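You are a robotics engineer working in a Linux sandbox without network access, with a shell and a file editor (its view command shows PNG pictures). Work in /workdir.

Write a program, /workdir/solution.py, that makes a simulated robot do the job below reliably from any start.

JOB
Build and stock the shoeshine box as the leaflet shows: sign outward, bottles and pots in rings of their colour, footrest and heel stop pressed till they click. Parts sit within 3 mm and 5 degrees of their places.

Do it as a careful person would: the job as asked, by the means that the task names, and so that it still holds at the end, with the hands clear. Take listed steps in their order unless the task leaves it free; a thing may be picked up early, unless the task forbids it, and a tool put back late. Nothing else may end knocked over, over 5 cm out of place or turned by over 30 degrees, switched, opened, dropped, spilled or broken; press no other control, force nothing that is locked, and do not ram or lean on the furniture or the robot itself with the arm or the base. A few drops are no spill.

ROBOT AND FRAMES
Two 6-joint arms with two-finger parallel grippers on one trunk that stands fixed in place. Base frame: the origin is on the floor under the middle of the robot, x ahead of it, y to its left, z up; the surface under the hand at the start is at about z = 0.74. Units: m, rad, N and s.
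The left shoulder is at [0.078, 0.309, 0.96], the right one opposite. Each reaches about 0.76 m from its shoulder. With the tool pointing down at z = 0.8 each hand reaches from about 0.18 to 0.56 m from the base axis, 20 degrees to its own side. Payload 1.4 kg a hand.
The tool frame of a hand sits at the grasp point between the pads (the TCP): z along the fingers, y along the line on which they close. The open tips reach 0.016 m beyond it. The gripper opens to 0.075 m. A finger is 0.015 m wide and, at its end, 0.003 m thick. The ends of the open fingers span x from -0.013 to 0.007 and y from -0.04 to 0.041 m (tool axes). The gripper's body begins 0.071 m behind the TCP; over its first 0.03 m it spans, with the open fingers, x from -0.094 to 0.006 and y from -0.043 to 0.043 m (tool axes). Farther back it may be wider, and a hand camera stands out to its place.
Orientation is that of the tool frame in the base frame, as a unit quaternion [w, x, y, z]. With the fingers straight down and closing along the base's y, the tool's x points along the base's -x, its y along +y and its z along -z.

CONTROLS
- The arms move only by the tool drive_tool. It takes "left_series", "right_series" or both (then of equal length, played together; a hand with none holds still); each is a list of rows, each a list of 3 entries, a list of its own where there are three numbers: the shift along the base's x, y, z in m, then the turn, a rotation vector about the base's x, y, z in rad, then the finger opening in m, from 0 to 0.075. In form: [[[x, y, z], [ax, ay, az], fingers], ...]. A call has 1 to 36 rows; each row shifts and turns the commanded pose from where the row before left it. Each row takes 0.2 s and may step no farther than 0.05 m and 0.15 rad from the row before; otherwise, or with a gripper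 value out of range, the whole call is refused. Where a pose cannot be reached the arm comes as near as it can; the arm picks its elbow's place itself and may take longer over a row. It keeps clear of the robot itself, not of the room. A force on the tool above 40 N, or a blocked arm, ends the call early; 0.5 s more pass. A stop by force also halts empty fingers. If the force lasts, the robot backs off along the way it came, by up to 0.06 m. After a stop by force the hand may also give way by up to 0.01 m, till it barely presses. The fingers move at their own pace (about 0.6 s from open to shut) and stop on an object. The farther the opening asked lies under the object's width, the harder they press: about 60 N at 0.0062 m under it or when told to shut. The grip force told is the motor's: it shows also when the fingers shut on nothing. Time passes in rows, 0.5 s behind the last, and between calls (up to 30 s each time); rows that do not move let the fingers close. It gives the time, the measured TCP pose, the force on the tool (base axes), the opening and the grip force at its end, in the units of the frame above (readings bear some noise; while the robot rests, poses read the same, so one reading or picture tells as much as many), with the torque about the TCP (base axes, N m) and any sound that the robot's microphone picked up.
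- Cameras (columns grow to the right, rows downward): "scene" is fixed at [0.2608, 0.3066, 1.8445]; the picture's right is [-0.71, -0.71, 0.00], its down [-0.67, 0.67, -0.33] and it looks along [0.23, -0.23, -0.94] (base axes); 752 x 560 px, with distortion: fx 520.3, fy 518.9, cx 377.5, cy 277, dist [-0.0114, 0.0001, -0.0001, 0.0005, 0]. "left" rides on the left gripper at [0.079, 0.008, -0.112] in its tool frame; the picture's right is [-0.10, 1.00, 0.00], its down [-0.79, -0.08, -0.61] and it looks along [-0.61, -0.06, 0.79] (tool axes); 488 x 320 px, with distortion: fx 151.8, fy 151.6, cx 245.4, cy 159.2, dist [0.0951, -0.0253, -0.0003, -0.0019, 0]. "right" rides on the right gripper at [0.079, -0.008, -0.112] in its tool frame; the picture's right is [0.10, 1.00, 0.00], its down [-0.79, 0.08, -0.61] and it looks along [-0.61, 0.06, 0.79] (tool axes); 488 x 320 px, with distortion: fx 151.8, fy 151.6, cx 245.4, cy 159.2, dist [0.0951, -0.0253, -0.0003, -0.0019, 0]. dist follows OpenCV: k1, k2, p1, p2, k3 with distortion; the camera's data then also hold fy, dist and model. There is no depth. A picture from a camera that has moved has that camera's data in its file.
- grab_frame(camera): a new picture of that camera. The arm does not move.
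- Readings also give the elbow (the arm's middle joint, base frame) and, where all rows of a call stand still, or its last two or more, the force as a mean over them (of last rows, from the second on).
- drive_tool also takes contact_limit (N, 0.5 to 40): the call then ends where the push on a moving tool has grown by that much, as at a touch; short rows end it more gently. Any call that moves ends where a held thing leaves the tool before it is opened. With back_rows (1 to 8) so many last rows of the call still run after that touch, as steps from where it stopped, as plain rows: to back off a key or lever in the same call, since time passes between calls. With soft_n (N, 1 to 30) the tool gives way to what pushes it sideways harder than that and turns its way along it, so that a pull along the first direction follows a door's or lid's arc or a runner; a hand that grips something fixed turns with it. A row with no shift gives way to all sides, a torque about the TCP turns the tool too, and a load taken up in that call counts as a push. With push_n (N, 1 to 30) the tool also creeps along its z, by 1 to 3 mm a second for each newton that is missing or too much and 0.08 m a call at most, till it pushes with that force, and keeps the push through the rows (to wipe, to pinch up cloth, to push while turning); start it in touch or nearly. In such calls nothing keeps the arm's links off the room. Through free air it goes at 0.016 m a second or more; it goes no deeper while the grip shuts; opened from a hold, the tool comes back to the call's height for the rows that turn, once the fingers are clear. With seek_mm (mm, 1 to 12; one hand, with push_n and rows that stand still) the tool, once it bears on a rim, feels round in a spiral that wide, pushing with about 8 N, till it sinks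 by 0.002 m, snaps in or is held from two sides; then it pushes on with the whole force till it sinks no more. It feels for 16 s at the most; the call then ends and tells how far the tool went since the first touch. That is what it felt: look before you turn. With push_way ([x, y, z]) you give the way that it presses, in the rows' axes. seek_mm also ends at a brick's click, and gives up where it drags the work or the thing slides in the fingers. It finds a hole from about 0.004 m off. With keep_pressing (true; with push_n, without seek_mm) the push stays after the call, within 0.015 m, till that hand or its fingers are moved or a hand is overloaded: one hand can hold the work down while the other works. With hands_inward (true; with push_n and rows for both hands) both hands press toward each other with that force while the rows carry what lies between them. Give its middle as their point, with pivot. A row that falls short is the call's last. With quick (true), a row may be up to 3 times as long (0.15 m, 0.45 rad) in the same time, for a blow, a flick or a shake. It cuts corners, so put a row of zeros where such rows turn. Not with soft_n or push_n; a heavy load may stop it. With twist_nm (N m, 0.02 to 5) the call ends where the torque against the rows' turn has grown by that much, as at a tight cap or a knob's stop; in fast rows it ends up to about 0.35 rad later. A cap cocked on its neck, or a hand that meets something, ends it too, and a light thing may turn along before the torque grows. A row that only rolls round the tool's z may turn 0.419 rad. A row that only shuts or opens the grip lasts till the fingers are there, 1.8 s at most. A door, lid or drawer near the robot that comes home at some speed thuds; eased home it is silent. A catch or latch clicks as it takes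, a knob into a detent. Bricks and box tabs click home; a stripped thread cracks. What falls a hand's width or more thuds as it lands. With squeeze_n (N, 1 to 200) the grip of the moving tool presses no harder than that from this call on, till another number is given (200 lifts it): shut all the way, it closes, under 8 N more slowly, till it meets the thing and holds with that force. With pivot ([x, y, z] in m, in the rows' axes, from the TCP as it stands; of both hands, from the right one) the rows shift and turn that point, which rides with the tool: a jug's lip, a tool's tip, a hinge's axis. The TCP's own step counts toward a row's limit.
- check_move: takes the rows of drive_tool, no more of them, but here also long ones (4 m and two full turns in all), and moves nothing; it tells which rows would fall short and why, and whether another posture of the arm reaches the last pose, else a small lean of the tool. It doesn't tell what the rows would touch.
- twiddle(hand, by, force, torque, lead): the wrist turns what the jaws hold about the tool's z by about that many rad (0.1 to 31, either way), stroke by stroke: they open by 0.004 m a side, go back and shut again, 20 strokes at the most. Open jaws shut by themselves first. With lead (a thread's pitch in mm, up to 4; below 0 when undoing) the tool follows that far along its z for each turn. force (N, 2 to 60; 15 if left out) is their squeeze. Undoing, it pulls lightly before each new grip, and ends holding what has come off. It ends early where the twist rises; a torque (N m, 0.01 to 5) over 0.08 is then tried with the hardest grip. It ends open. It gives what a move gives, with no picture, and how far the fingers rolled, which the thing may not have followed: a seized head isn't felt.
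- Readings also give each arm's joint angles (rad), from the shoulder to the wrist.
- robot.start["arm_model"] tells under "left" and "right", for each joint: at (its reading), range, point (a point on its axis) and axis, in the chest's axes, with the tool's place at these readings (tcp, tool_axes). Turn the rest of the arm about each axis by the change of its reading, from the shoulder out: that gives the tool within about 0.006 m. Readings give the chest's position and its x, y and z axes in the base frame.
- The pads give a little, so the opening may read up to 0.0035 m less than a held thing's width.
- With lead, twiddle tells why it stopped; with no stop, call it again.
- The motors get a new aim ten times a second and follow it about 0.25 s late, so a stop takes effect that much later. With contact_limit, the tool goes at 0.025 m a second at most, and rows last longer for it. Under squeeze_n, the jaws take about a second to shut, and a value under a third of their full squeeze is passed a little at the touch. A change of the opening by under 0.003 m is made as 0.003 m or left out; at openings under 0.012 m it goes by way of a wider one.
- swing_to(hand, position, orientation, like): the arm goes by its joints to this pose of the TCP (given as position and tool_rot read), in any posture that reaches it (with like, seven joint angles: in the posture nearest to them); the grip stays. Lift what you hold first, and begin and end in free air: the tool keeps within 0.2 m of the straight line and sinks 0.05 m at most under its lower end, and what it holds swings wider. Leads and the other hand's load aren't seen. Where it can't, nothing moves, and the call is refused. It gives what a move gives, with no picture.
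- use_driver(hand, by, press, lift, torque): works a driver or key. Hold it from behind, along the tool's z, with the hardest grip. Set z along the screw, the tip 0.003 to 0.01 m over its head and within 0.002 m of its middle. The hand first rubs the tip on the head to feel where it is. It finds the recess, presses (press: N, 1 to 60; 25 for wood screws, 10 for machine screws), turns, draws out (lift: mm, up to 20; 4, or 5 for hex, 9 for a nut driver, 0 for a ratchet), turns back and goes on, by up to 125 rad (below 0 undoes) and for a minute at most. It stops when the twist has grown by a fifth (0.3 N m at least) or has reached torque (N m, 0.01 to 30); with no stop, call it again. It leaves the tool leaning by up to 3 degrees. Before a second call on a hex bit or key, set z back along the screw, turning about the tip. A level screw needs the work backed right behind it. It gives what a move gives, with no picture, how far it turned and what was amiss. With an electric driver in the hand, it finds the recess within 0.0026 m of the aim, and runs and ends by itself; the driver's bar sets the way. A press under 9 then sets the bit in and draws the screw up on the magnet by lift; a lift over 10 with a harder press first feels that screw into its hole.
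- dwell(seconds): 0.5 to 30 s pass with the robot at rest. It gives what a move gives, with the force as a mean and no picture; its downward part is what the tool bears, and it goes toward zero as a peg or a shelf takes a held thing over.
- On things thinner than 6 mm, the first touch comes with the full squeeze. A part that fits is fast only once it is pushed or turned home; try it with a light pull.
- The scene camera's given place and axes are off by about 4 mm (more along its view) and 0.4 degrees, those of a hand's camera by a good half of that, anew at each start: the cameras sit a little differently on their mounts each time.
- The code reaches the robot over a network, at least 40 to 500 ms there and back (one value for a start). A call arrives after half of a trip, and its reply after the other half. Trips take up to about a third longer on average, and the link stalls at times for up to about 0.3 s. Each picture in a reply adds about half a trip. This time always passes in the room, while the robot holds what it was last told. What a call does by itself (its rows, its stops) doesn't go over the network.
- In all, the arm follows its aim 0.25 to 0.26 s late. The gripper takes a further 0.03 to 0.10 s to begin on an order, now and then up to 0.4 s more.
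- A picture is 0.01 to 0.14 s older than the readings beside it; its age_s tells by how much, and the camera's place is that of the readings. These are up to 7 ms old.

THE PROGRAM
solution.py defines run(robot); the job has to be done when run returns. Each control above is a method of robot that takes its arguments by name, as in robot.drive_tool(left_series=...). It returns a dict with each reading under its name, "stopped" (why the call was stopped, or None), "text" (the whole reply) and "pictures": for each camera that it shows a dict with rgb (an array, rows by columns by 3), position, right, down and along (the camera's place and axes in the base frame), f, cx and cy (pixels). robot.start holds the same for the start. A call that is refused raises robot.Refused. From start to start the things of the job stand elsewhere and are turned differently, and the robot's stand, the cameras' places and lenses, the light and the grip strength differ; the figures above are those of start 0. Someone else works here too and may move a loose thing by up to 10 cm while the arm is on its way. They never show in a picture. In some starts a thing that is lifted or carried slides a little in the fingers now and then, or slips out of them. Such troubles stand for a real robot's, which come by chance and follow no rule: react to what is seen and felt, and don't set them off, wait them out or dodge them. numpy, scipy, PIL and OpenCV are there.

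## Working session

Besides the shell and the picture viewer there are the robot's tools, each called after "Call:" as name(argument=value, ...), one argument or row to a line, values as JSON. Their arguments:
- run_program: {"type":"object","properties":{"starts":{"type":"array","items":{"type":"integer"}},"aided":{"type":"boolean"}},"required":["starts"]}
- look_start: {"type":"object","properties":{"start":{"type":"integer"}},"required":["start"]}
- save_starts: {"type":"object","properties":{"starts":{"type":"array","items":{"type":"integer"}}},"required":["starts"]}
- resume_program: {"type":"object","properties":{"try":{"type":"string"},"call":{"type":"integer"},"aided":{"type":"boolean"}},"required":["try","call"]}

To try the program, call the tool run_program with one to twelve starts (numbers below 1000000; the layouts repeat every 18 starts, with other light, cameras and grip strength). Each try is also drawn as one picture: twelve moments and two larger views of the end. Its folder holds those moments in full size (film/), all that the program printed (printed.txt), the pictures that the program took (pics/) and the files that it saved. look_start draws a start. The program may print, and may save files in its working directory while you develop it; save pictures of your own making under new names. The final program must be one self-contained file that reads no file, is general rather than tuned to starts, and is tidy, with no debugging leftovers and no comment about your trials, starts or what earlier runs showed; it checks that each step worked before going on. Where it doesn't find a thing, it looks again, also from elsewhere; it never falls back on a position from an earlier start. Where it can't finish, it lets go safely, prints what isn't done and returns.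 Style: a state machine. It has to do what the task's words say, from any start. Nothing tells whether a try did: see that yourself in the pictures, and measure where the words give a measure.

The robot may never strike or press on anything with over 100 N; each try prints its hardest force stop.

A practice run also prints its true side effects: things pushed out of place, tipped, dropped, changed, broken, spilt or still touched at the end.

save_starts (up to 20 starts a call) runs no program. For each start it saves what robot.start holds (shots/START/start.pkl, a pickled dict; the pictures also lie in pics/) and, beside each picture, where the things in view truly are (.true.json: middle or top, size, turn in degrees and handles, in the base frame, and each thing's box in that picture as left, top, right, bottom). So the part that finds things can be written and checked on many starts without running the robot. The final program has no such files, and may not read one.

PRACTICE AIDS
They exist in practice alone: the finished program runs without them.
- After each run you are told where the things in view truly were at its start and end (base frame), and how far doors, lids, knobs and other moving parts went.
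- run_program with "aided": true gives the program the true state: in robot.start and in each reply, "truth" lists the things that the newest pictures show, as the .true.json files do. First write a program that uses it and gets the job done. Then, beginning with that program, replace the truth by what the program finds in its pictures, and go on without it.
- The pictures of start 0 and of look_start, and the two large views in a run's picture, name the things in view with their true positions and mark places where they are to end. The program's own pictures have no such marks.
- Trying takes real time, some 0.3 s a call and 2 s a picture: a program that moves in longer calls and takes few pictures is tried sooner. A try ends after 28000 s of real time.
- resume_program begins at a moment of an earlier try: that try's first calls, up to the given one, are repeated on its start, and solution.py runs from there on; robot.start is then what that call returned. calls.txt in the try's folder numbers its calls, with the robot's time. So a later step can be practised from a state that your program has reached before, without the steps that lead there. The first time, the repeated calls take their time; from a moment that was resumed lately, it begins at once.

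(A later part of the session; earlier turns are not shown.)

View /workdir/v/leaf.png

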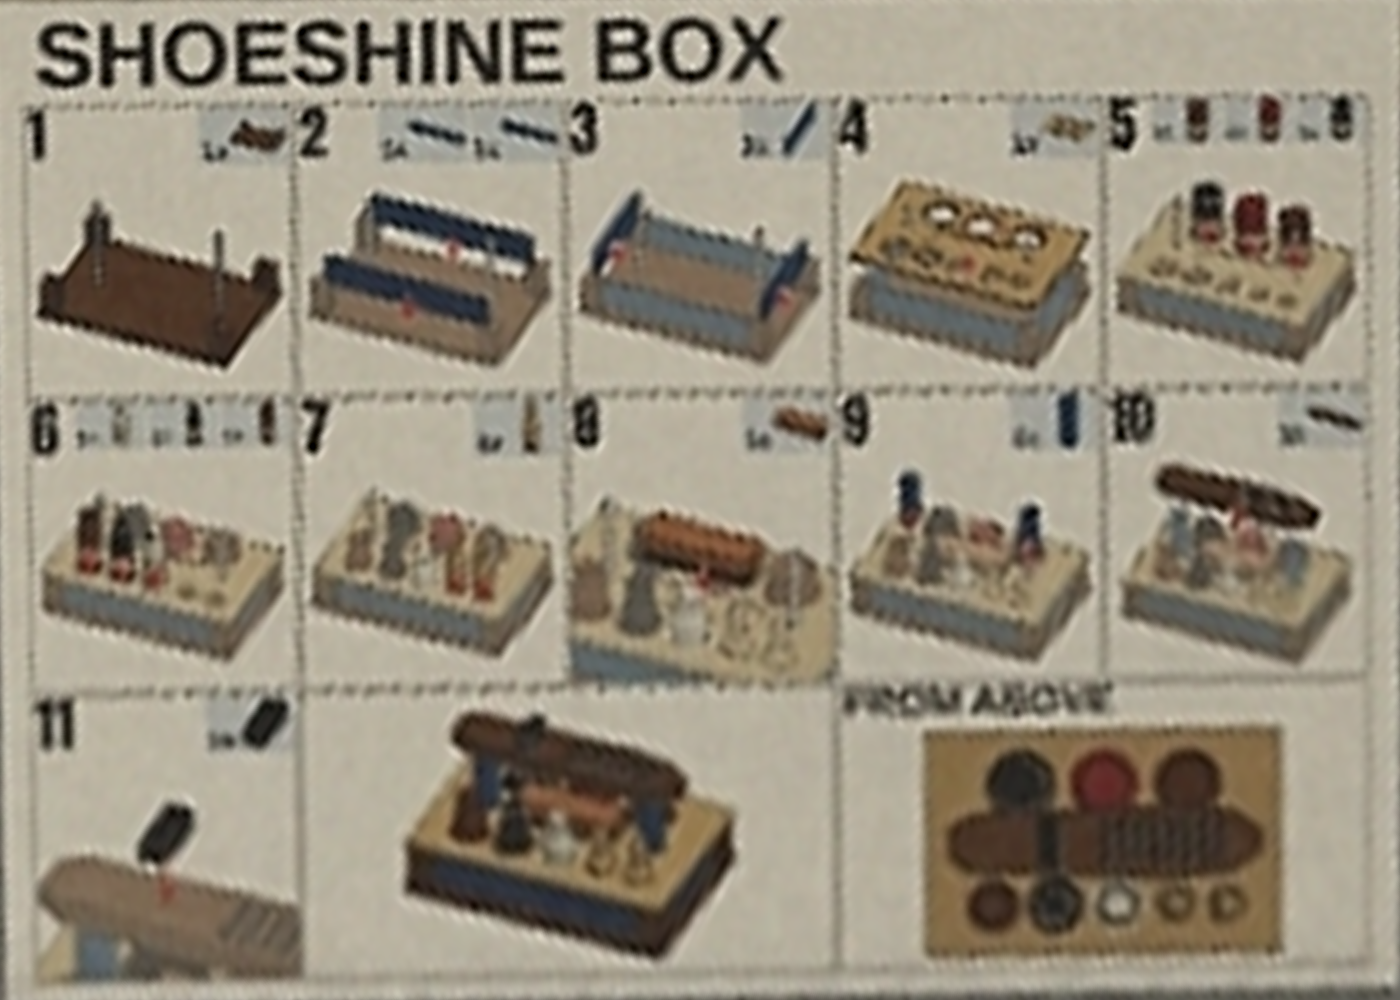

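View /workdir/v/all0.png

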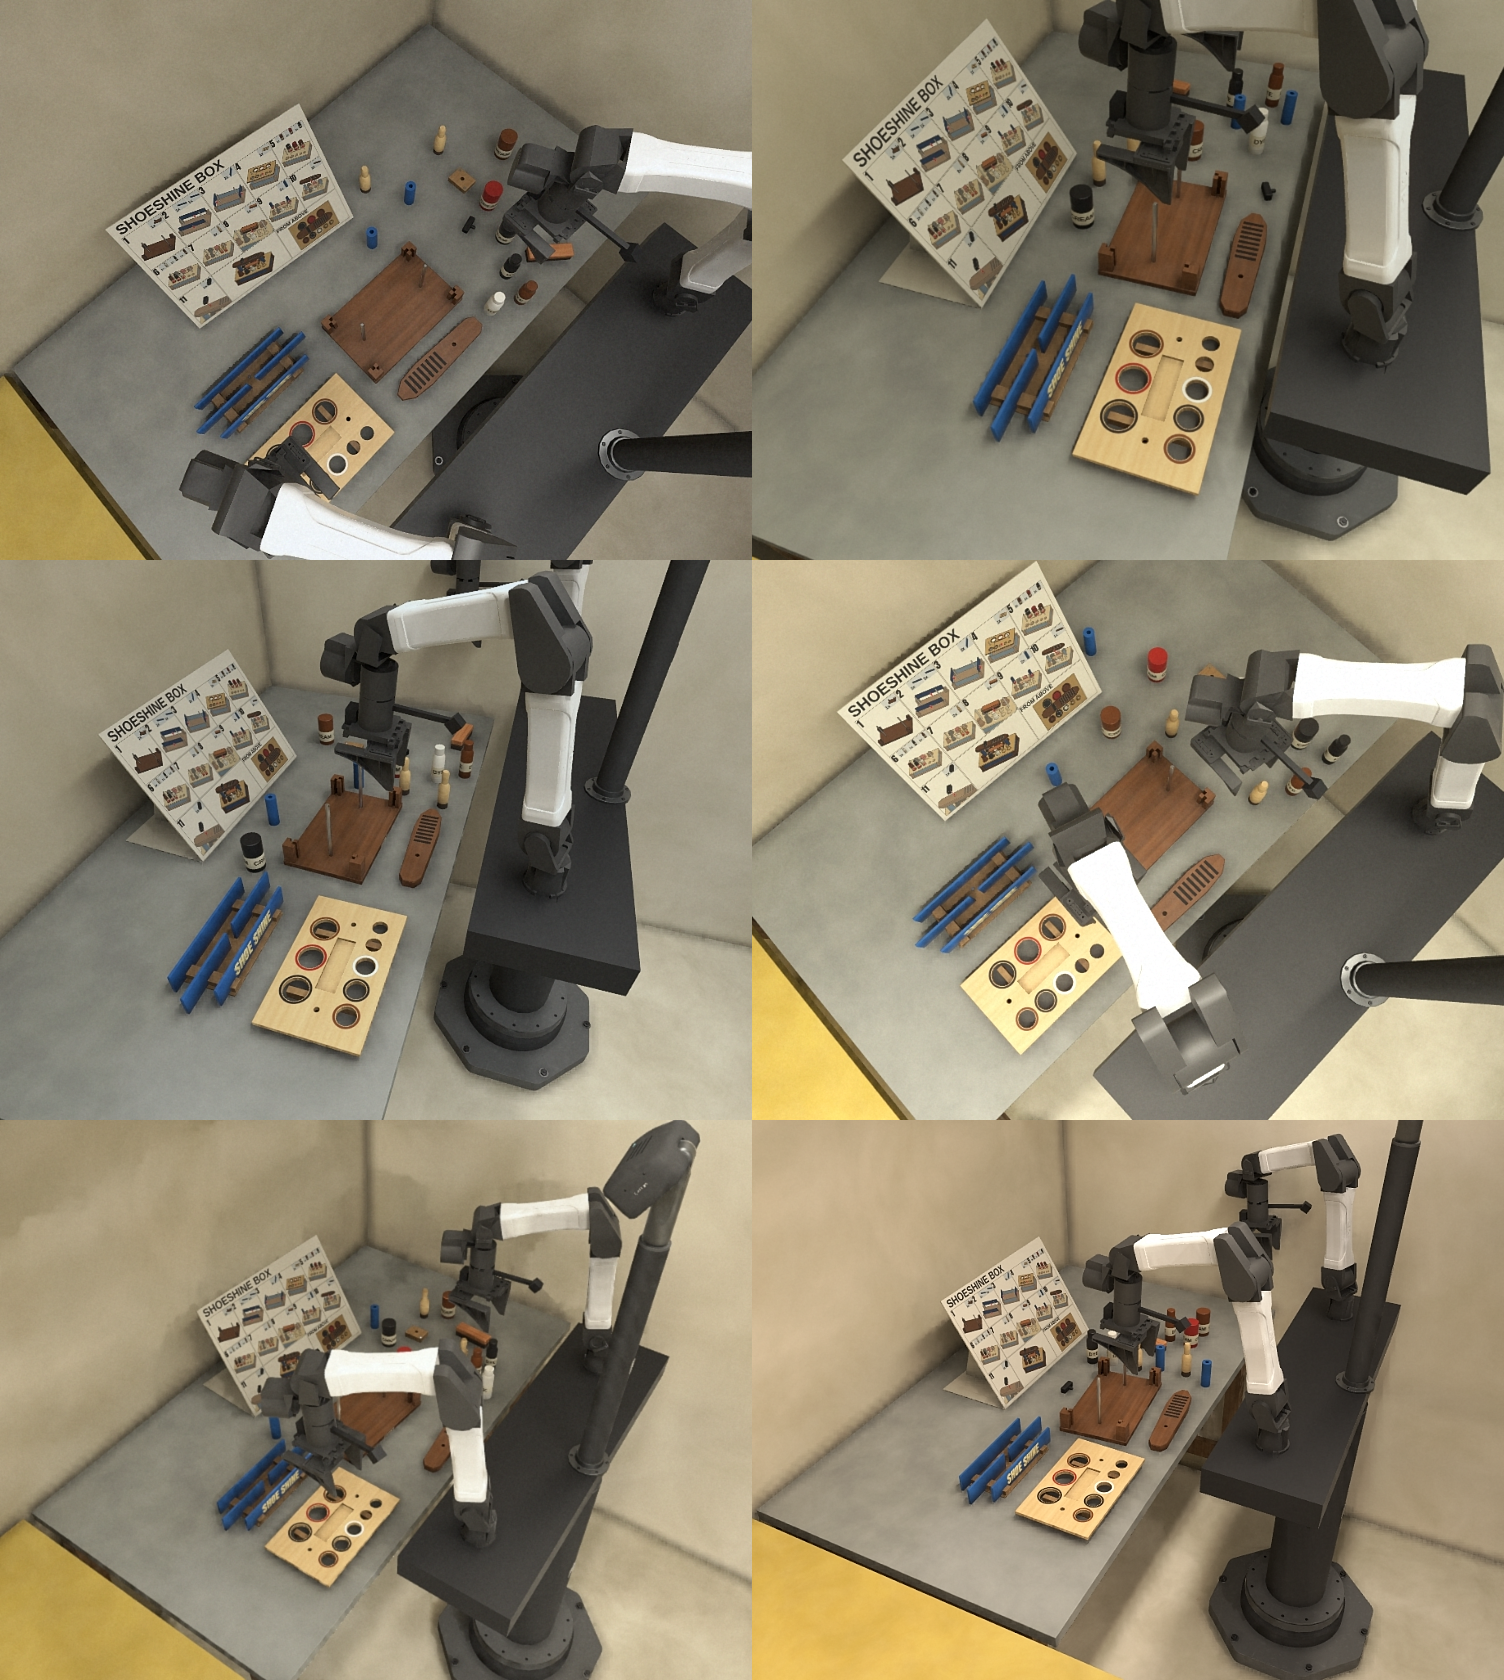

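View /workdir/v/all1.png

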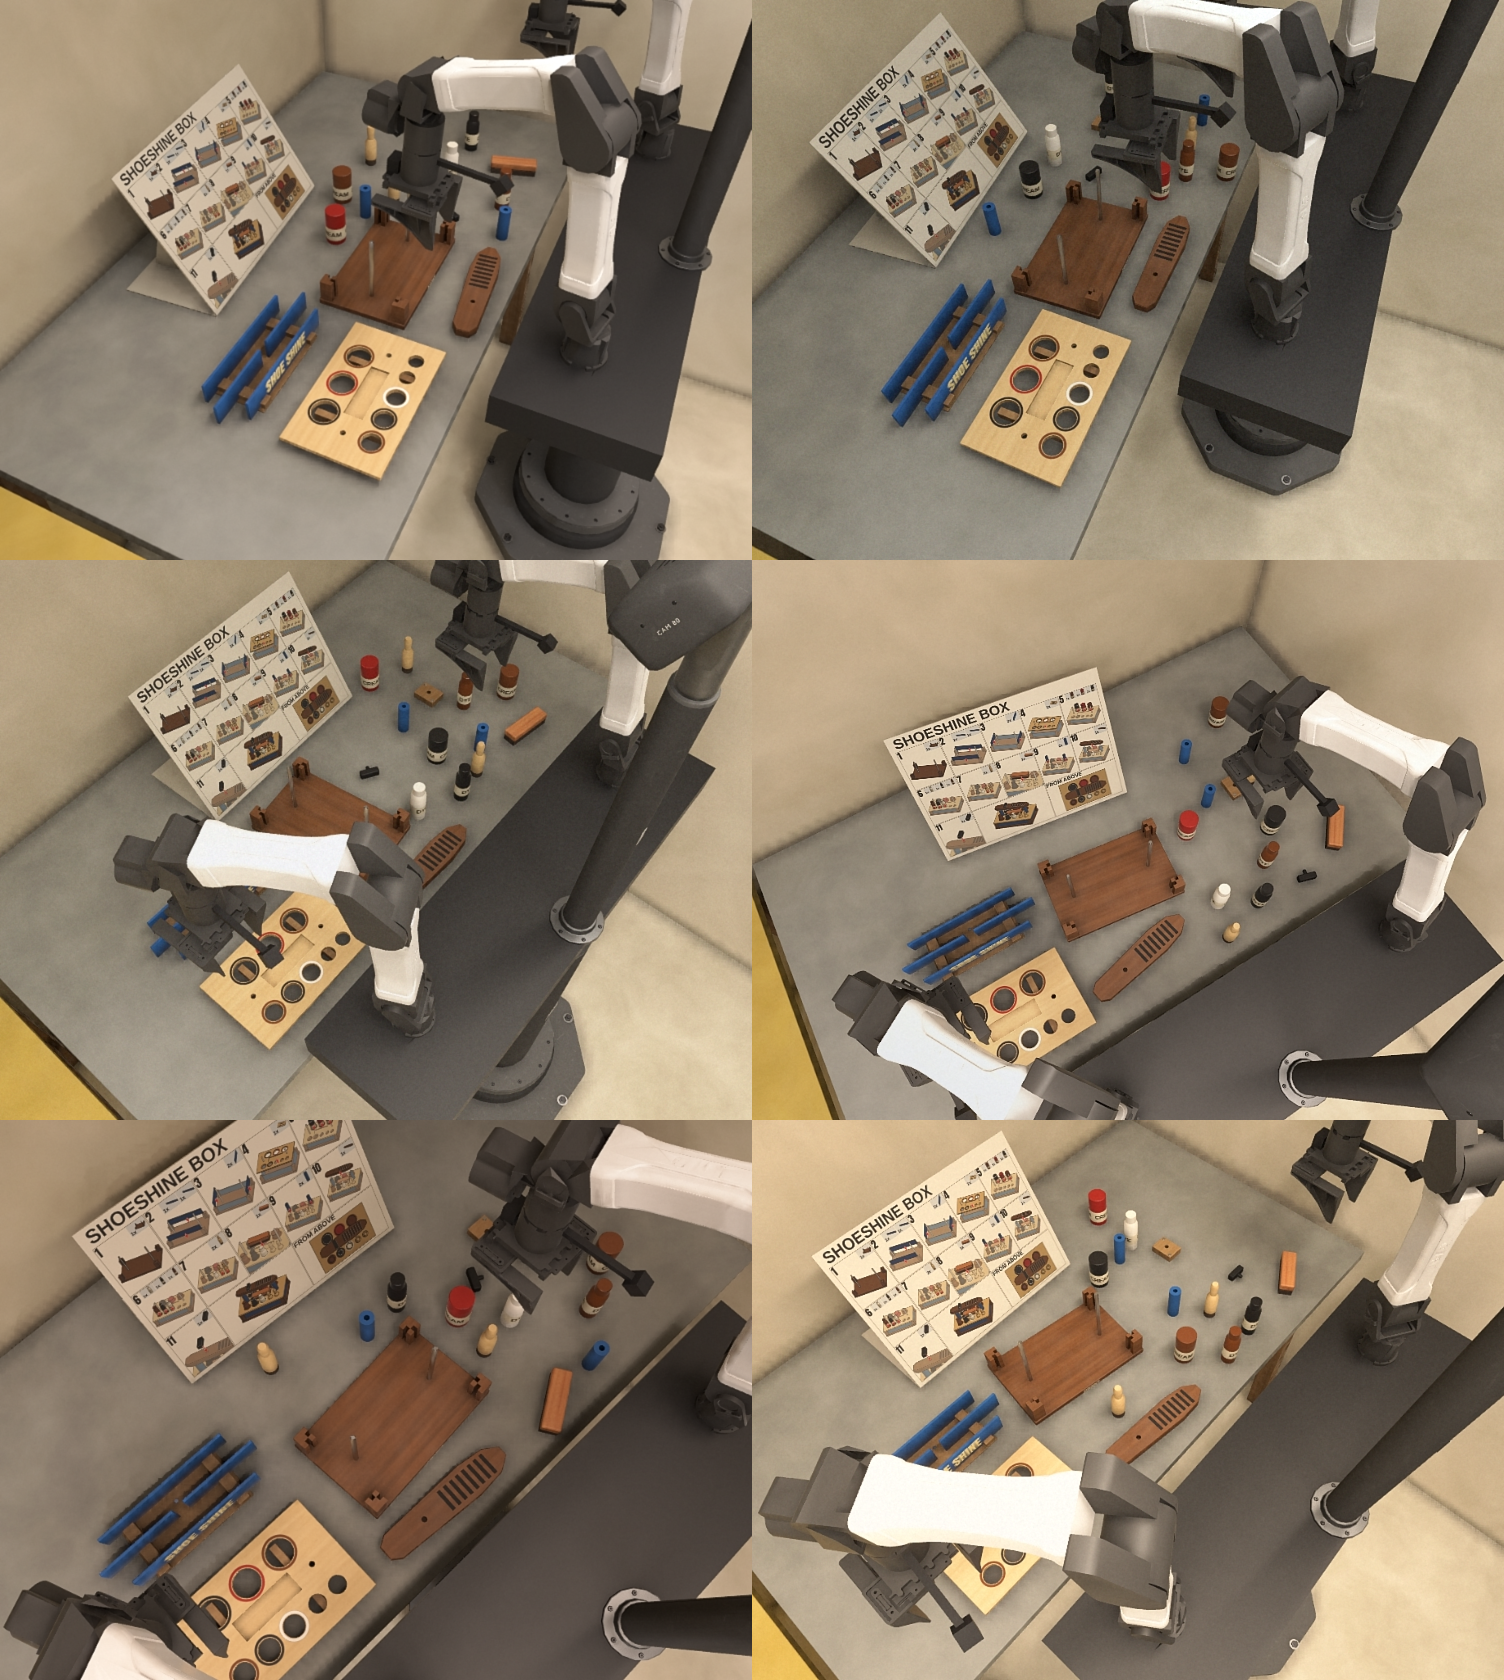

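View /workdir/v/all2.png

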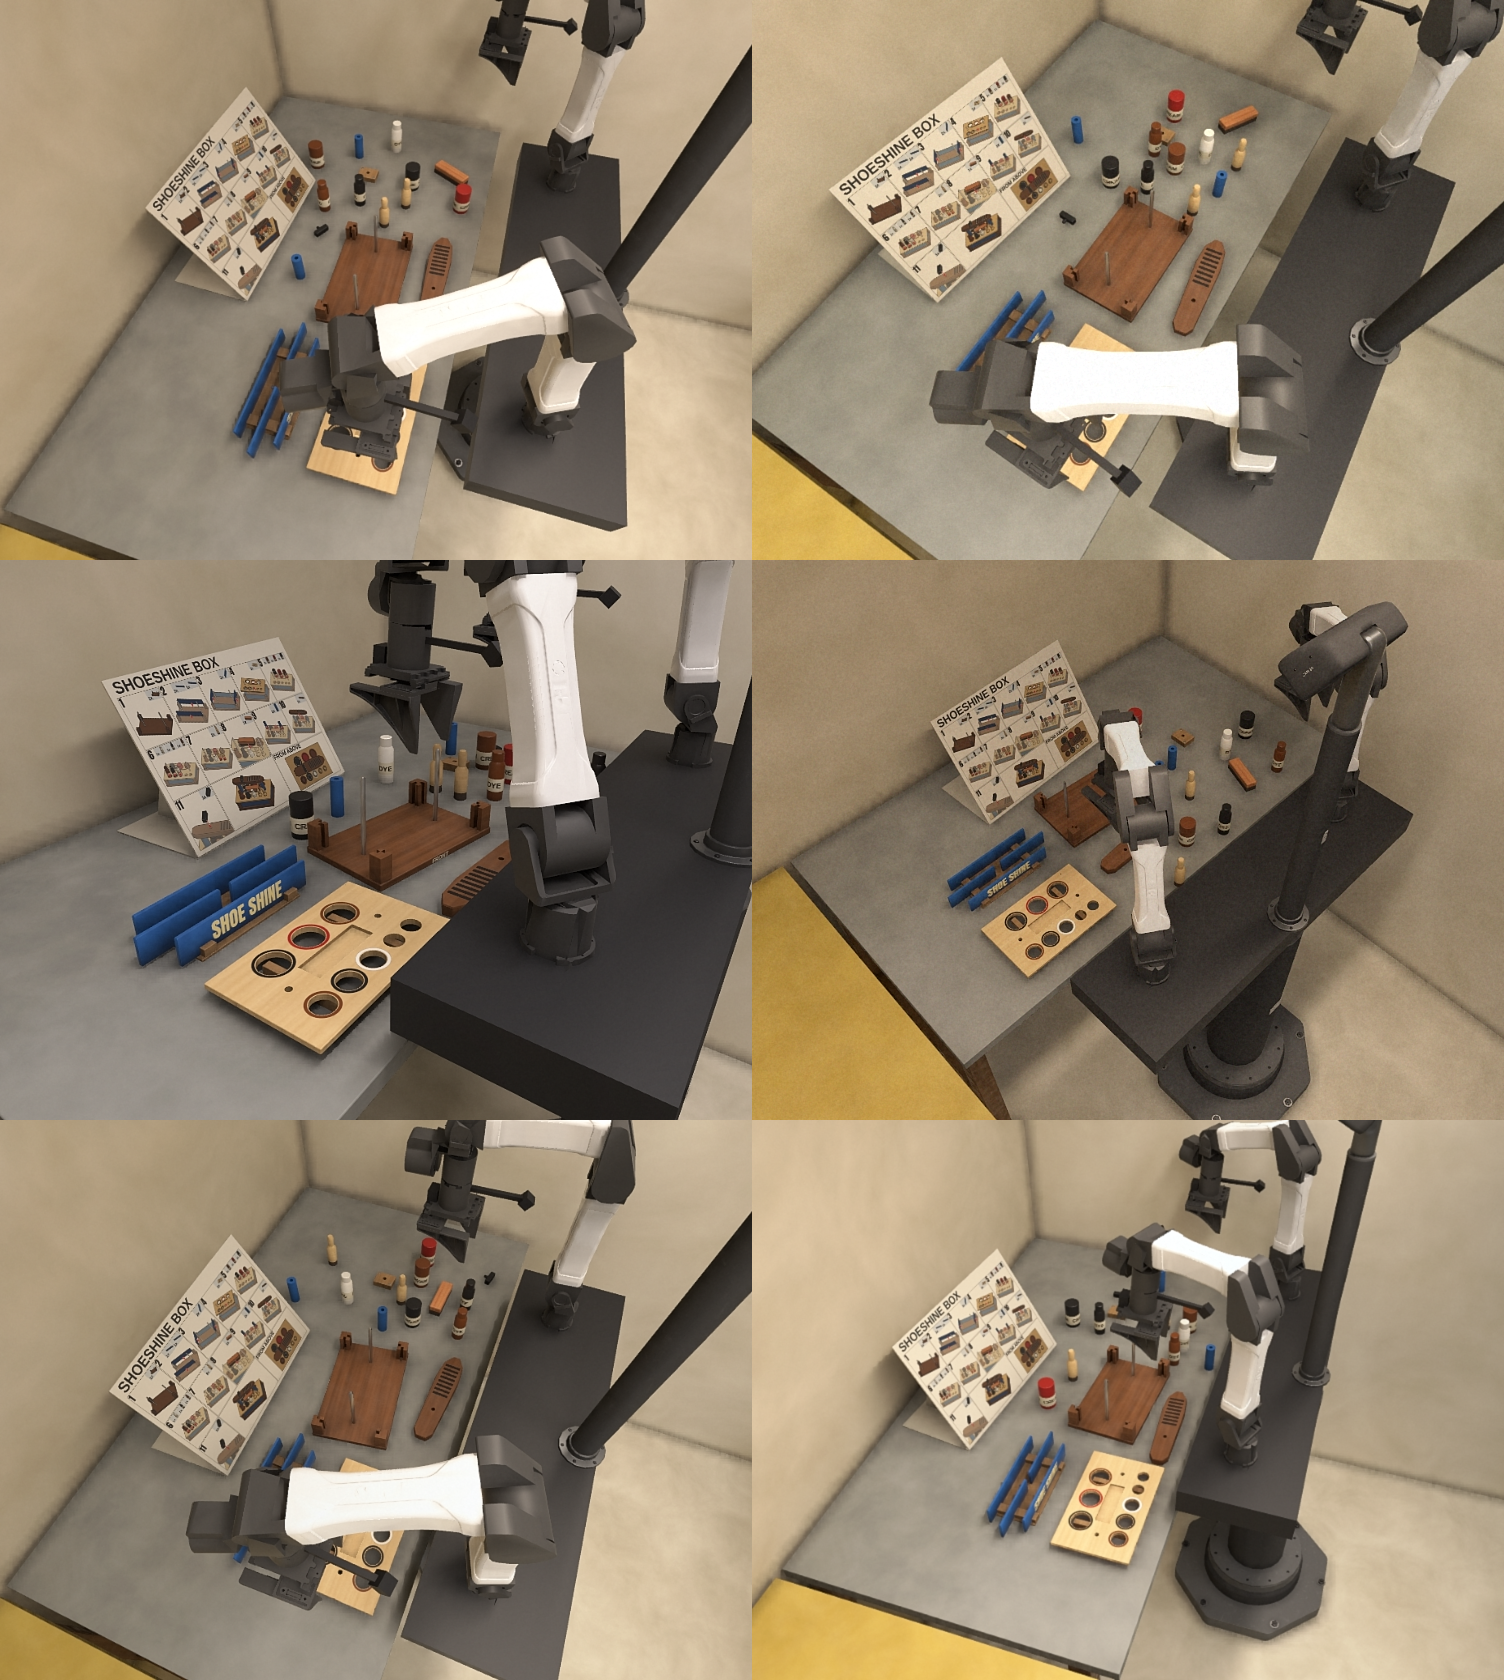

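```bash
cd /workdir; cat > lt.py <<'E'
import json,pickle,glob,collections
T=collections.defaultdict(list)
for i in range(18):
    s=pickle.load(open(f'shots/{i}/start.pkl','rb'))
    p=s['pictures']['scene']
    print(i,p['position'],p['along'],p['f'],p['rgb'].shape,p['dist'][:2],p['model'],s['pictures']['left']['f'],s['pictures']['left']['rgb'].shape,s['pictures']['left']['dist'][:2],s['pictures']['left']['model'])
    seen={}
    for f in glob.glob(f'shots/{i}/pics/*.true.json'):
        for t in json.load(open(f))['things']:
            seen[(t['name'],tuple(t.get('centre',t.get('top'))))]=t
    for k,t in seen.items(): T[k[0]].append((i,t))
for n,l in T.items():
    print(n,{tuple(t['size']) for i,t in l}, {tuple(t['foot_top_z']) for i,t in l},{k for i,t in l for k in t})
    print('   ',' '.join(f"{i}:({t['centre'][0]:.3f},{t['centre'][1]:.3f},{t['yaw']:.0f})" for i,t in l))
E
python3 lt.py
```

```text
0 [0.2608 0.3066 1.8445] [ 0.2307 -0.2319 -0.945 ] 520.3 (560, 752, 3) [-0.0114  0.0001] radial 151.8 (320, 488, 3) [ 0.0951 -0.0253] radial
1 [0.2044 0.8105 1.4964] [ 0.2068 -0.6259 -0.752 ] 599.4 (560, 752, 3) [-0.0114  0.0001] radial 151.8 (320, 488, 3) [ 0.0951 -0.0253] radial
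2 [0.1474 0.9394 1.4635] [ 0.2196 -0.7208 -0.6574] 518.9 (560, 752, 3) [-0.0114  0.0001] radial 151.8 (320, 488, 3) [ 0.0951 -0.0253] radial
3 [0.232  0.2803 1.8475] [ 0.1698 -0.1618 -0.9721] 574.8 (560, 752, 3) [-0.0114  0.0001] radial 151.8 (320, 488, 3) [ 0.0951 -0.0253] radial
4 [-0.2595  1.1204  2.0724] [ 0.3993 -0.5876 -0.7037] 742.6 (560, 752, 3) [-0.0114  0.0001] radial 151.8 (320, 488, 3) [ 0.0951 -0.0253] radial
5 [-0.1935  1.4912  1.8257] [ 0.3552 -0.734  -0.5788] 742.6 (560, 752, 3) [-0.0114  0.0001] radial 151.8 (320, 488, 3) [ 0.0951 -0.0253] radial
6 [0.0343 1.0931 1.7011] [ 0.3111 -0.6668 -0.6772] 742.6 (560, 752, 3) [-0.0114  0.0001] radial 151.8 (320, 488, 3) [ 0.0951 -0.0253] radial
7 [0.0741 0.8227 1.6022] [ 0.2329 -0.5642 -0.7921] 590.1 (560, 752, 3) [-0.0114  0.0001] radial 151.8 (320, 488, 3) [ 0.0951 -0.0253] radial
8 [-0.1435  0.6106  1.9732] [ 0.3369 -0.4022 -0.8513] 742.6 (560, 752, 3) [-0.0114  0.0001] radial 151.8 (320, 488, 3) [ 0.0951 -0.0253] radial
9 [0.1125 0.2516 1.8806] [ 0.3385 -0.204  -0.9186] 562.3 (560, 752, 3) [-0.0114  0.0001] radial 151.8 (320, 488, 3) [ 0.0951 -0.0253] radial
10 [0.1833 0.2312 1.838 ] [ 0.2148 -0.2051 -0.9549] 733.2 (560, 752, 3) [-0.0114  0.0001] radial 151.8 (320, 488, 3) [ 0.0951 -0.0253] radial
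11 [0.0202 0.4175 1.6991] [ 0.3173 -0.3622 -0.8764] 569.9 (560, 752, 3) [-0.0114  0.0001] radial 151.8 (320, 488, 3) [ 0.0951 -0.0253] radial
12 [0.254  0.6356 1.6545] [ 0.1562 -0.5586 -0.8146] 468.8 (560, 752, 3) [-0.0114  0.0001] radial 151.8 (320, 488, 3) [ 0.0951 -0.0253] radial
13 [0.1644 0.4979 1.7194] [ 0.2387 -0.3974 -0.886 ] 518.7 (560, 752, 3) [-0.0114  0.0001] radial 151.8 (320, 488, 3) [ 0.0951 -0.0253] radial
14 [-0.0757  0.7928  1.2232] [ 0.5073 -0.729  -0.4596] 624.6 (560, 752, 3) [-0.0114  0.0001] radial 151.8 (320, 488, 3) [ 0.0951 -0.0253] radial
15 [-0.4339  0.8319  2.1979] [ 0.4525 -0.436  -0.7779] 742.6 (560, 752, 3) [-0.0114  0.0001] radial 151.8 (320, 488, 3) [ 0.0951 -0.0253] radial
16 [0.1758 0.5039 1.6984] [ 0.1895 -0.4732 -0.8603] 471.8 (560, 752, 3) [-0.0114  0.0001] radial 151.8 (320, 488, 3) [ 0.0951 -0.0253] radial
17 [-0.0377  1.3534  2.0331] [ 0.2188 -0.6834 -0.6964] 742.6 (560, 752, 3) [-0.0114  0.0001] radial 151.8 (320, 488, 3) [ 0.0951 -0.0253] radial
box frame {(0.264, 0.168, 0.142)} {(0.74, 0.882)} {'size', 'tilt', 'centre', 'name', 'yaw', 'box', 'foot_top_z'}
    0:(0.447,0.077,-91) 1:(0.393,0.065,-89) 2:(0.456,0.150,-92) 3:(0.441,0.057,-88) 4:(0.495,0.078,-95) 5:(0.486,0.185,-84) 6:(0.447,0.137,-89) 7:(0.435,0.195,-87) 8:(0.440,0.074,-172) 9:(0.454,0.083,83) 10:(0.384,0.013,-85) 11:(0.521,0.035,-99) 12:(0.455,0.028,-88) 13:(0.447,0.016,89) 14:(0.414,0.027,-100) 15:(0.554,0.016,86) 16:(0.423,-0.020,99) 17:(0.390,0.105,-94)
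sign panel {(0.226, 0.006, 0.042)} {(0.744, 0.786)} {'size', 'tilt', 'centre', 'name', 'yaw', 'box', 'foot_top_z'}
    0:(0.505,0.385,-90) 1:(0.455,0.385,-90) 2:(0.505,0.485,-90) 3:(0.505,0.385,-90) 4:(0.505,0.385,-90) 5:(0.555,0.485,-90) 6:(0.505,0.435,-90) 7:(0.505,0.485,-90) 8:(0.455,0.335,-90) 9:(0.455,0.385,-90) 10:(0.455,0.335,-90) 11:(0.505,0.335,-90) 12:(0.505,0.335,-90) 13:(0.505,0.335,-90) 14:(0.455,0.335,-90) 15:(0.505,0.335,-90) 16:(0.455,0.285,-90) 17:(0.455,0.435,-90)
long panel {(0.226, 0.006, 0.042)} {(0.744, 0.786)} {'size', 'tilt', 'centre', 'name', 'yaw', 'box', 'foot_top_z'}
    0:(0.585,0.385,-90) 1:(0.535,0.385,-90) 2:(0.585,0.485,-90) 3:(0.585,0.385,-90) 4:(0.585,0.385,-90) 5:(0.635,0.485,-90) 6:(0.585,0.435,-90) 7:(0.585,0.485,-90) 8:(0.535,0.335,-90) 9:(0.535,0.385,-90) 10:(0.535,0.335,-90) 11:(0.585,0.335,-90) 12:(0.585,0.335,-90) 13:(0.585,0.335,-90) 14:(0.535,0.335,-90) 15:(0.585,0.335,-90) 16:(0.535,0.285,-90) 17:(0.535,0.435,-90)
end panel {(0.13, 0.006, 0.042)} {(0.744, 0.786)} {'size', 'tilt', 'centre', 'name', 'yaw', 'box', 'foot_top_z'}
    0:(0.545,0.460,-90) 0:(0.545,0.310,-90) 1:(0.495,0.460,-90) 1:(0.495,0.310,-90) 2:(0.545,0.560,-90) 2:(0.545,0.410,-90) 3:(0.545,0.460,-90) 3:(0.545,0.310,-90) 4:(0.545,0.460,-90) 4:(0.545,0.310,-90) 5:(0.595,0.560,-90) 5:(0.595,0.410,-90) 6:(0.545,0.510,-90) 6:(0.545,0.360,-90) 7:(0.545,0.560,-90) 7:(0.545,0.410,-90) 8:(0.495,0.410,-90) 8:(0.495,0.260,-90) 9:(0.495,0.460,-90) 9:(0.495,0.310,-90) 10:(0.495,0.410,-90) 10:(0.495,0.260,-90) 11:(0.545,0.410,-90) 11:(0.545,0.260,-90) 12:(0.545,0.410,-90) 12:(0.545,0.260,-90) 13:(0.545,0.410,-90) 13:(0.545,0.260,-90) 14:(0.495,0.410,-90) 14:(0.495,0.260,-90) 15:(0.545,0.410,-90) 15:(0.545,0.260,-90) 16:(0.495,0.360,-90) 16:(0.495,0.210,-90) 17:(0.495,0.510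,-90) 17:(0.495,0.360,-90)
brown dye bottle {(0.03, 0.03, 0.095)} {(0.74, 0.835)} {'size', 'tilt', 'centre', 'name', 'yaw', 'box', 'foot_top_z'}
    0:(0.271,-0.144,157) 1:(0.282,-0.400,-58) 2:(0.254,-0.145,98) 3:(0.271,-0.213,166) 4:(0.338,-0.212,97) 5:(0.488,-0.174,-83) 6:(0.317,-0.144,-80) 7:(0.327,-0.080,159) 8:(0.432,-0.350,45) 9:(0.323,-0.220,14) 10:(0.298,-0.342,94) 11:(0.280,-0.183,-94) 12:(0.631,-0.172,123) 13:(0.547,-0.266,-89) 14:(0.366,-0.224,-170) 15:(0.299,-0.418,17) 16:(0.267,-0.269,-2) 17:(0.303,-0.070,20)
black dye bottle {(0.03, 0.03, 0.095)} {(0.74, 0.835)} {'size', 'tilt', 'centre', 'name', 'yaw', 'box', 'foot_top_z'}
    0:(0.331,-0.167,-107) 1:(0.360,-0.351,110) 2:(0.484,-0.125,-121) 3:(0.264,-0.316,-80) 4:(0.322,-0.267,-154) 5:(0.629,0.023,47) 6:(0.451,-0.330,-51) 7:(0.589,-0.285,41) 8:(0.291,-0.152,-91) 9:(0.258,-0.157,37) 10:(0.519,-0.125,-71) 11:(0.291,-0.266,93) 12:(0.547,-0.217,-68) 13:(0.507,-0.160,-57) 14:(0.209,-0.318,180) 15:(0.257,-0.153,31) 16:(0.275,-0.366,-32) 17:(0.529,-0.132,-167)
white dye bottle {(0.03, 0.03, 0.095)} {(0.74, 0.835)} {'size', 'tilt', 'centre', 'name', 'yaw', 'box', 'foot_top_z'}
    0:(0.302,-0.080,-134) 1:(0.285,-0.220,39) 2:(0.315,-0.105,24) 3:(0.484,-0.263,19) 4:(0.281,-0.167,153) 5:(0.577,0.007,90) 6:(0.450,-0.188,-10) 7:(0.606,-0.018,103) 8:(0.330,-0.060,82) 9:(0.300,-0.084,146) 10:(0.374,-0.239,-92) 11:(0.627,-0.280,169) 12:(0.508,-0.455,-131) 13:(0.434,-0.310,112) 14:(0.584,-0.176,28) 15:(0.428,-0.353,-83) 16:(0.572,-0.273,-37) 17:(0.293,-0.130,27)
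round dauber {(0.025, 0.025, 0.096)} {(0.74, 0.836)} {'size', 'tilt', 'centre', 'name', 'yaw', 'box', 'foot_top_z'}
    0:(0.652,-0.294,-134) 0:(0.704,-0.097,-81) 1:(0.553,-0.026,133) 1:(0.512,-0.112,156) 2:(0.281,-0.007,-26) 2:(0.377,-0.031,121) 3:(0.529,-0.124,-137) 3:(0.309,-0.141,25) 4:(0.584,-0.357,-3) 4:(0.387,-0.228,-110) 5:(0.379,-0.026,107) 5:(0.505,0.006,-64) 6:(0.530,-0.065,33) 6:(0.636,-0.177,82) 7:(0.419,-0.075,132) 7:(0.345,-0.158,-170) 8:(0.301,-0.217,0) 8:(0.593,-0.354,50) 9:(0.228,-0.061,-116) 9:(0.502,-0.311,59) 10:(0.365,-0.170,-75) 10:(0.577,0.093,-96) 11:(0.362,0.056,115) 11:(0.376,-0.246,-154) 12:(0.426,-0.236,48) 12:(0.463,-0.157,117) 13:(0.386,-0.158,-81) 13:(0.356,-0.327,-80) 14:(0.475,-0.190,-168) 14:(0.420,-0.187,49) 15:(0.394,-0.175,-26) 15:(0.224,0.044,-127) 16:(0.439,-0.320,-106) 16:(0.667,-0.386,156) 17:(0.531,0.069,143) 17:(0.362,-0.202,-18)
black cream pot {(0.04, 0.04, 0.074)} {(0.74, 0.814)} {'size', 'tilt', 'centre', 'name', 'yaw', 'box', 'foot_top_z'}
    0:(0.392,-0.232,-29) 1:(0.543,0.086,22) 2:(0.597,0.298,-81) 3:(0.332,-0.300,-93) 4:(0.602,-0.201,-130) 5:(0.652,-0.249,15) 6:(0.550,-0.319,178) 7:(0.604,0.086,6) 8:(0.389,-0.198,129) 9:(0.384,-0.280,-113) 10:(0.429,-0.348,-102) 11:(0.609,-0.157,-124) 12:(0.428,-0.314,145) 13:(0.590,-0.135,-133) 14:(0.565,0.099,-102) 15:(0.446,-0.460,47) 16:(0.388,-0.266,7) 17:(0.612,-0.143,-87)
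red cream pot {(0.04, 0.04, 0.074)} {(0.74, 0.814)} {'size', 'tilt', 'centre', 'name', 'yaw', 'box', 'foot_top_z'}
    0:(0.473,-0.270,34) 1:(0.490,-0.194,101) 2:(0.415,-0.103,144) 3:(0.646,-0.197,150) 4:(0.503,-0.124,114) 5:(0.425,-0.172,134) 6:(0.585,0.094,-11) 7:(0.360,-0.011,87) 8:(0.627,-0.265,-115) 9:(0.469,-0.115,27) 10:(0.436,-0.182,175) 11:(0.737,-0.292,98) 12:(0.284,-0.266,-106) 13:(0.561,-0.395,177) 14:(0.376,-0.320,-166) 15:(0.672,-0.247,-87) 16:(0.422,-0.485,64) 17:(0.557,0.174,69)
brown cream pot {(0.04, 0.04, 0.074)} {(0.74, 0.814)} {'size', 'tilt', 'centre', 'name', 'yaw', 'box', 'foot_top_z'}
    0:(0.537,-0.399,5) 1:(0.406,-0.164,-91) 2:(0.637,-0.196,170) 3:(0.619,-0.039,103) 4:(0.530,-0.400,173) 5:(0.419,-0.244,156) 6:(0.633,-0.030,-7) 7:(0.249,-0.119,84) 8:(0.380,-0.436,39) 9:(0.676,-0.339,32) 10:(0.342,-0.416,114) 11:(0.350,-0.128,17) 12:(0.709,-0.330,157) 13:(0.480,-0.247,-33) 14:(0.455,-0.363,70) 15:(0.300,-0.062,120) 16:(0.413,-0.405,-6) 17:(0.299,-0.216,-42)
well deck {(0.264, 0.168, 0.008)} {(0.756, 0.764)} {'size', 'tilt', 'centre', 'name', 'yaw', 'box', 'foot_top_z'}
    0:(0.355,0.385,-90) 1:(0.305,0.385,-90) 2:(0.355,0.485,-90) 3:(0.355,0.385,-90) 4:(0.355,0.385,-90) 5:(0.405,0.485,-90) 6:(0.355,0.435,-90) 7:(0.355,0.485,-90) 8:(0.305,0.335,-90) 9:(0.305,0.385,-90) 10:(0.305,0.335,-90) 11:(0.355,0.335,-90) 12:(0.355,0.335,-90) 13:(0.355,0.335,-90) 14:(0.305,0.335,-90) 15:(0.355,0.335,-90) 16:(0.305,0.285,-90) 17:(0.305,0.435,-90)
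buffing brush {(0.1, 0.031, 0.03)} {(0.74, 0.77)} {'size', 'tilt', 'centre', 'name', 'yaw', 'box', 'foot_top_z'}
    0:(0.293,-0.266,-131) 1:(0.517,-0.375,171) 2:(0.289,-0.307,82) 3:(0.393,-0.234,83) 4:(0.418,-0.345,-6) 5:(0.524,-0.109,-8) 6:(0.334,-0.281,-164) 7:(0.441,-0.208,129) 8:(0.289,-0.376,81) 9:(0.306,-0.398,-42) 10:(0.230,-0.184,122) 11:(0.312,-0.436,-59) 12:(0.330,-0.378,-29) 13:(0.415,-0.458,60) 14:(0.244,-0.154,-132) 15:(0.344,-0.325,-20) 16:(0.342,-0.359,-92) 17:(0.421,-0.288,0)
pillar {(0.024, 0.024, 0.07)} {(0.74, 0.81)} {'size', 'tilt', 'centre', 'name', 'yaw', 'box', 'foot_top_z'}
    0:(0.594,-0.008,-72) 1:(0.340,-0.293,-98) 2:(0.623,0.161,55) 3:(0.785,-0.135,57) 4:(0.635,0.244,-20) 5:(0.316,-0.006,-107) 6:(0.286,-0.051,-20) 7:(0.623,0.211,132) 8:(0.492,-0.215,179) 9:(0.626,-0.214,-80) 10:(0.236,-0.275,114) 11:(0.436,-0.198,60) 12:(0.614,0.054,131) 13:(0.361,-0.236,-43) 14:(0.556,-0.395,-81) 15:(0.489,-0.157,177) 16:(0.453,-0.220,177) 17:(0.424,-0.369,-145)
```

```bash
cd /workdir; cat > solution.py <<'E'
import numpy as np, time, pickle
from scipy.spatial.transform import Rotation as Rot
def q2R(q): return Rot.from_quat([q[1],q[2],q[3],q[0]]).as_matrix()
DOWN=np.diag([-1.,1,-1])
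def ori(yaw=0,pitch=0): return Rot.from_euler('z',yaw,degrees=True).as_matrix()@Rot.from_euler('y',-pitch,degrees=True).as_matrix()@DOWN
def run(robot):
    print([a for a in dir(robot) if not a.startswith('_')])
    s=robot.start
    cmd={h:(np.array(s[h+'_position']),q2R(s[h+'_tool_rot'])) for h in('left','right')}
    print(s.keys()); print(s.get('truth'))
    def go(h,p,R,g=0.075):
        p0,R0=cmd[h]; d=np.array(p)-p0; w=Rot.from_matrix(R@R0.T).as_rotvec()
        n=int(max(1,np.ceil(np.linalg.norm(d)/0.04),np.ceil(np.linalg.norm(w)/0.12)))
        t=time.time()
        r=robot.drive_tool(**{h+'_series':[[list(d/n),list(w/n),g]]*n})
        cmd[h]=(np.array(p),R)
        print('go',h,p,n,'real',round(time.time()-t,2),r['time_s'],r[h+'_position'],np.degrees(Rot.from_matrix(q2R(r[h+'_tool_rot'])@R.T).as_rotvec()).round(2),r[h+'_wrist_force'],r['stopped'],list(r['pictures']))
        return r
    def pic(c):
        t=time.time(); r=robot.grab_frame(camera=c); print('pic',c,round(time.time()-t,2),list(r.keys()),[x['name'] for x in r.get('truth',[])]); return r
    r=go('left',[0.40,0.385,0.90],ori()); print(r['text']); print(r.keys())
    r=pic('left'); print(r['text'])
    go('left',[0.44,0.10,0.93],ori(-20)); pic('left')
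    go('left',[0.58,0.20,0.93],ori(-10,20)); pic('left')
    go('left',[0.66,0.22,0.96],ori(0,50)); pic('left')
    go('left',[0.3,0.5,1.0],ori(30,0))
    go('right',[0.50,-0.24,0.88],ori(0,15)); r=pic('right'); print(r.get('truth'))
    go('right',[0.50,-0.24,0.88],ori(0,15),0.0); r=pic('right')
    print(robot.check_move(right_series=[[[0.2,0,0],[0,0,0],0.0]]))
    print(robot.dwell(seconds=1))
    go('right',[0.25,-0.55,1.0],ori(-40,0)); r=pic('scene'); print(r['text'])
E
```

```text
(no output)
```

Call:
run_program(
  starts=[0],
  aided=true,
)

```text
start 0: the program ran to its end; ended at 25 s after 17 calls; force stops 0; side effects: none; picture: runs/002_start0/film.png
truly, at the start (base frame, m): box frame middle [0.447, 0.077, 0.811], turned -91.0 degrees; sign panel middle [0.505, 0.385, 0.765], turned -90.0 degrees; long panel middle [0.585, 0.385, 0.765], turned -90.0 degrees; end panel middle [0.545, 0.46, 0.765], turned -90.0 degrees; end panel middle [0.545, 0.31, 0.765], turned -90.0 degrees; brown dye bottle middle [0.271, -0.144, 0.787], turned 157.0 degrees; black dye bottle middle [0.331, -0.167, 0.787], turned -107.0 degrees; white dye bottle middle [0.302, -0.08, 0.787], turned -134.0 degrees; round dauber middle [0.652, -0.294, 0.788], turned -134.0 degrees; round dauber middle [0.704, -0.097, 0.788], turned -81.0 degrees; black cream pot middle [0.392, -0.232, 0.777], turned -29.0 degrees; red cream pot middle [0.473, -0.27, 0.777], turned 34.0 degrees; brown cream pot middle [0.537, -0.399, 0.777], turned 5.0 degrees; well deck middle [0.355, 0.385, 0.76], turned -90.0 degrees; buffing brush middle [0.293, -0.266, 0.755], turned -131.0 degrees; pillar middle [0.594, -0.008, 0.775], turned -72.0 degrees
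truly, at the end (base frame, m): box frame middle [0.447, 0.077, 0.811], turned -91.0 degrees; sign panel middle [0.505, 0.385, 0.765], turned -90.0 degrees; long panel middle [0.585, 0.385, 0.765], turned -90.0 degrees; end panel middle [0.545, 0.46, 0.765], turned -90.0 degrees; end panel middle [0.545, 0.31, 0.765], turned -90.0 degrees; brown dye bottle middle [0.271, -0.144, 0.787], turned 157.0 degrees; black dye bottle middle [0.331, -0.167, 0.787], turned -107.0 degrees; white dye bottle middle [0.302, -0.08, 0.787], turned -134.0 degrees; round dauber middle [0.652, -0.294, 0.788], turned -134.0 degrees; round dauber middle [0.704, -0.097, 0.788], turned -81.0 degrees; black cream pot middle [0.392, -0.232, 0.777], turned -29.0 degrees; red cream pot middle [0.473, -0.27, 0.777], turned 34.0 degrees; brown cream pot middle [0.537, -0.399, 0.777], turned 5.0 degrees; well deck middle [0.355, 0.385, 0.76], turned -90.0 degrees; buffing brush middle [0.293, -0.266, 0.755], turned -131.0 degrees; pillar middle [0.594, -0.008, 0.775], turned -72.0 degrees
yaw': -90.0, 'tilt': 0, 'foot_top_z': [0.744, 0.786]}, {'name': 'end panel', 'centre': [0.545, 0.46, 0.765], 'size': [0.13, 0.006, 0.042], 'yaw': -90.0, 'tilt': 0, 'foot_top_z': [0.744, 0.786]}, {'name': 'end panel', 'centre': [0.545, 0.31, 0.765], 'size': [0.13, 0.006, 0.042], 'yaw': -90.0, 'tilt': 0, 'foot_top_z': [0.744, 0.786]}, {'name': 'brown dye bottle', 'centre': [0.271, -0.144, 0.787], 'size': [0.03, 0.03, 0.095], 'yaw': 157.0, 'tilt': 0, 'foot_top_z': [0.74, 0.835]}, {'name': 'black dye bottle', 'centre': [0.331, -0.167, 0.787], 'size': [0.03, 0.03, 0.095], 'yaw': -107.0, 'tilt': 0, 'foot_top_z': [0.74, 0.835]}, {'name': 'white dye bottle', 'centre': [0.302, -0.08, 0.787], 'size': [0.03, 0.03, 0.095], 'yaw':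 -134.0, 'tilt': 0, 'foot_top_z': [0.74, 0.835]}, {'name': 'round dauber', 'centre': [0.652, -0.294, 0.788], 'size': [0.025, 0.025, 0.096], 'yaw': -134.0, 'tilt': 0, 'foot_top_z': [0.74, 0.836]}, {'name': 'round dauber', 'centre': [0.704, -0.097, 0.788], 'size': [0.025, 0.025, 0.096], 'yaw': -81.0, 'tilt': 0, 'foot_top_z': [0.74, 0.836]}, {'name': 'black cream pot', 'centre': [0.392, -0.232, 0.777], 'size': [0.04, 0.04, 0.074], 'yaw': -29.0, 'tilt': 0, 'foot_top_z': [0.74, 0.814]}, {'name': 'red cream pot', 'centre': [0.473, -0.27, 0.777], 'size': [0.04, 0.04, 0.074], 'yaw': 34.0, 'tilt': 0, 'foot_top_z': [0.74, 0.814]}, {'name': 'brown cream pot', 'centre': [0.537, -0.399, 0.777], 'size': [0.04, 0.04, 0.074], 'yaw': 5.0, 'tilt': 0, 'foot_top_z': [0.74, 0.814]}, {'name': 'well deck', 'centre': [0.355, 0.385, 0.76], 'size': [0.264, 0.168, 0.008], 'yaw': -90.0, 'tilt': 0, 'foot_top_z': [0.756, 0.764]}, {'name': 'buffing brush', 'centre': [0.293, -0.266, 0.755], 'size': [0.1, 0.031, 0.03], 'yaw': -131.0, 'tilt': 0, 'foot_top_z': [0.74, 0.77]}, {'name': 'pillar', 'centre': [0.594, -0.008, 0.775], 'size': [0.024, 0.024, 0.07], 'yaw': -72.0, 'tilt': 0, 'foot_top_z': [0.74, 0.81]}], 'pictures': {}}
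go right [0.25, -0.55, 1.0] 11 real 2.31 24.4 [0.2654, -0.4778, 1.0] [ 7.34  5.39 10.34] [2.1, -0.2, 0.5] stopped in row 11 (right hand): the arm was blocked (forearm on something outside); the commanded pose is now the measured one []
pic scene 1.43 ['stopped', 'text', 'taken', 'truth', 'pictures'] ['box frame', 'sign panel', 'long panel', 'end panel', 'end panel', 'brown dye bottle', 'black dye bottle', 'white dye bottle', 'round dauber', 'round dauber', 'black cream pot', 'red cream pot', 'brown cream pot', 'well deck', 'buffing brush', 'pillar']
taken
```

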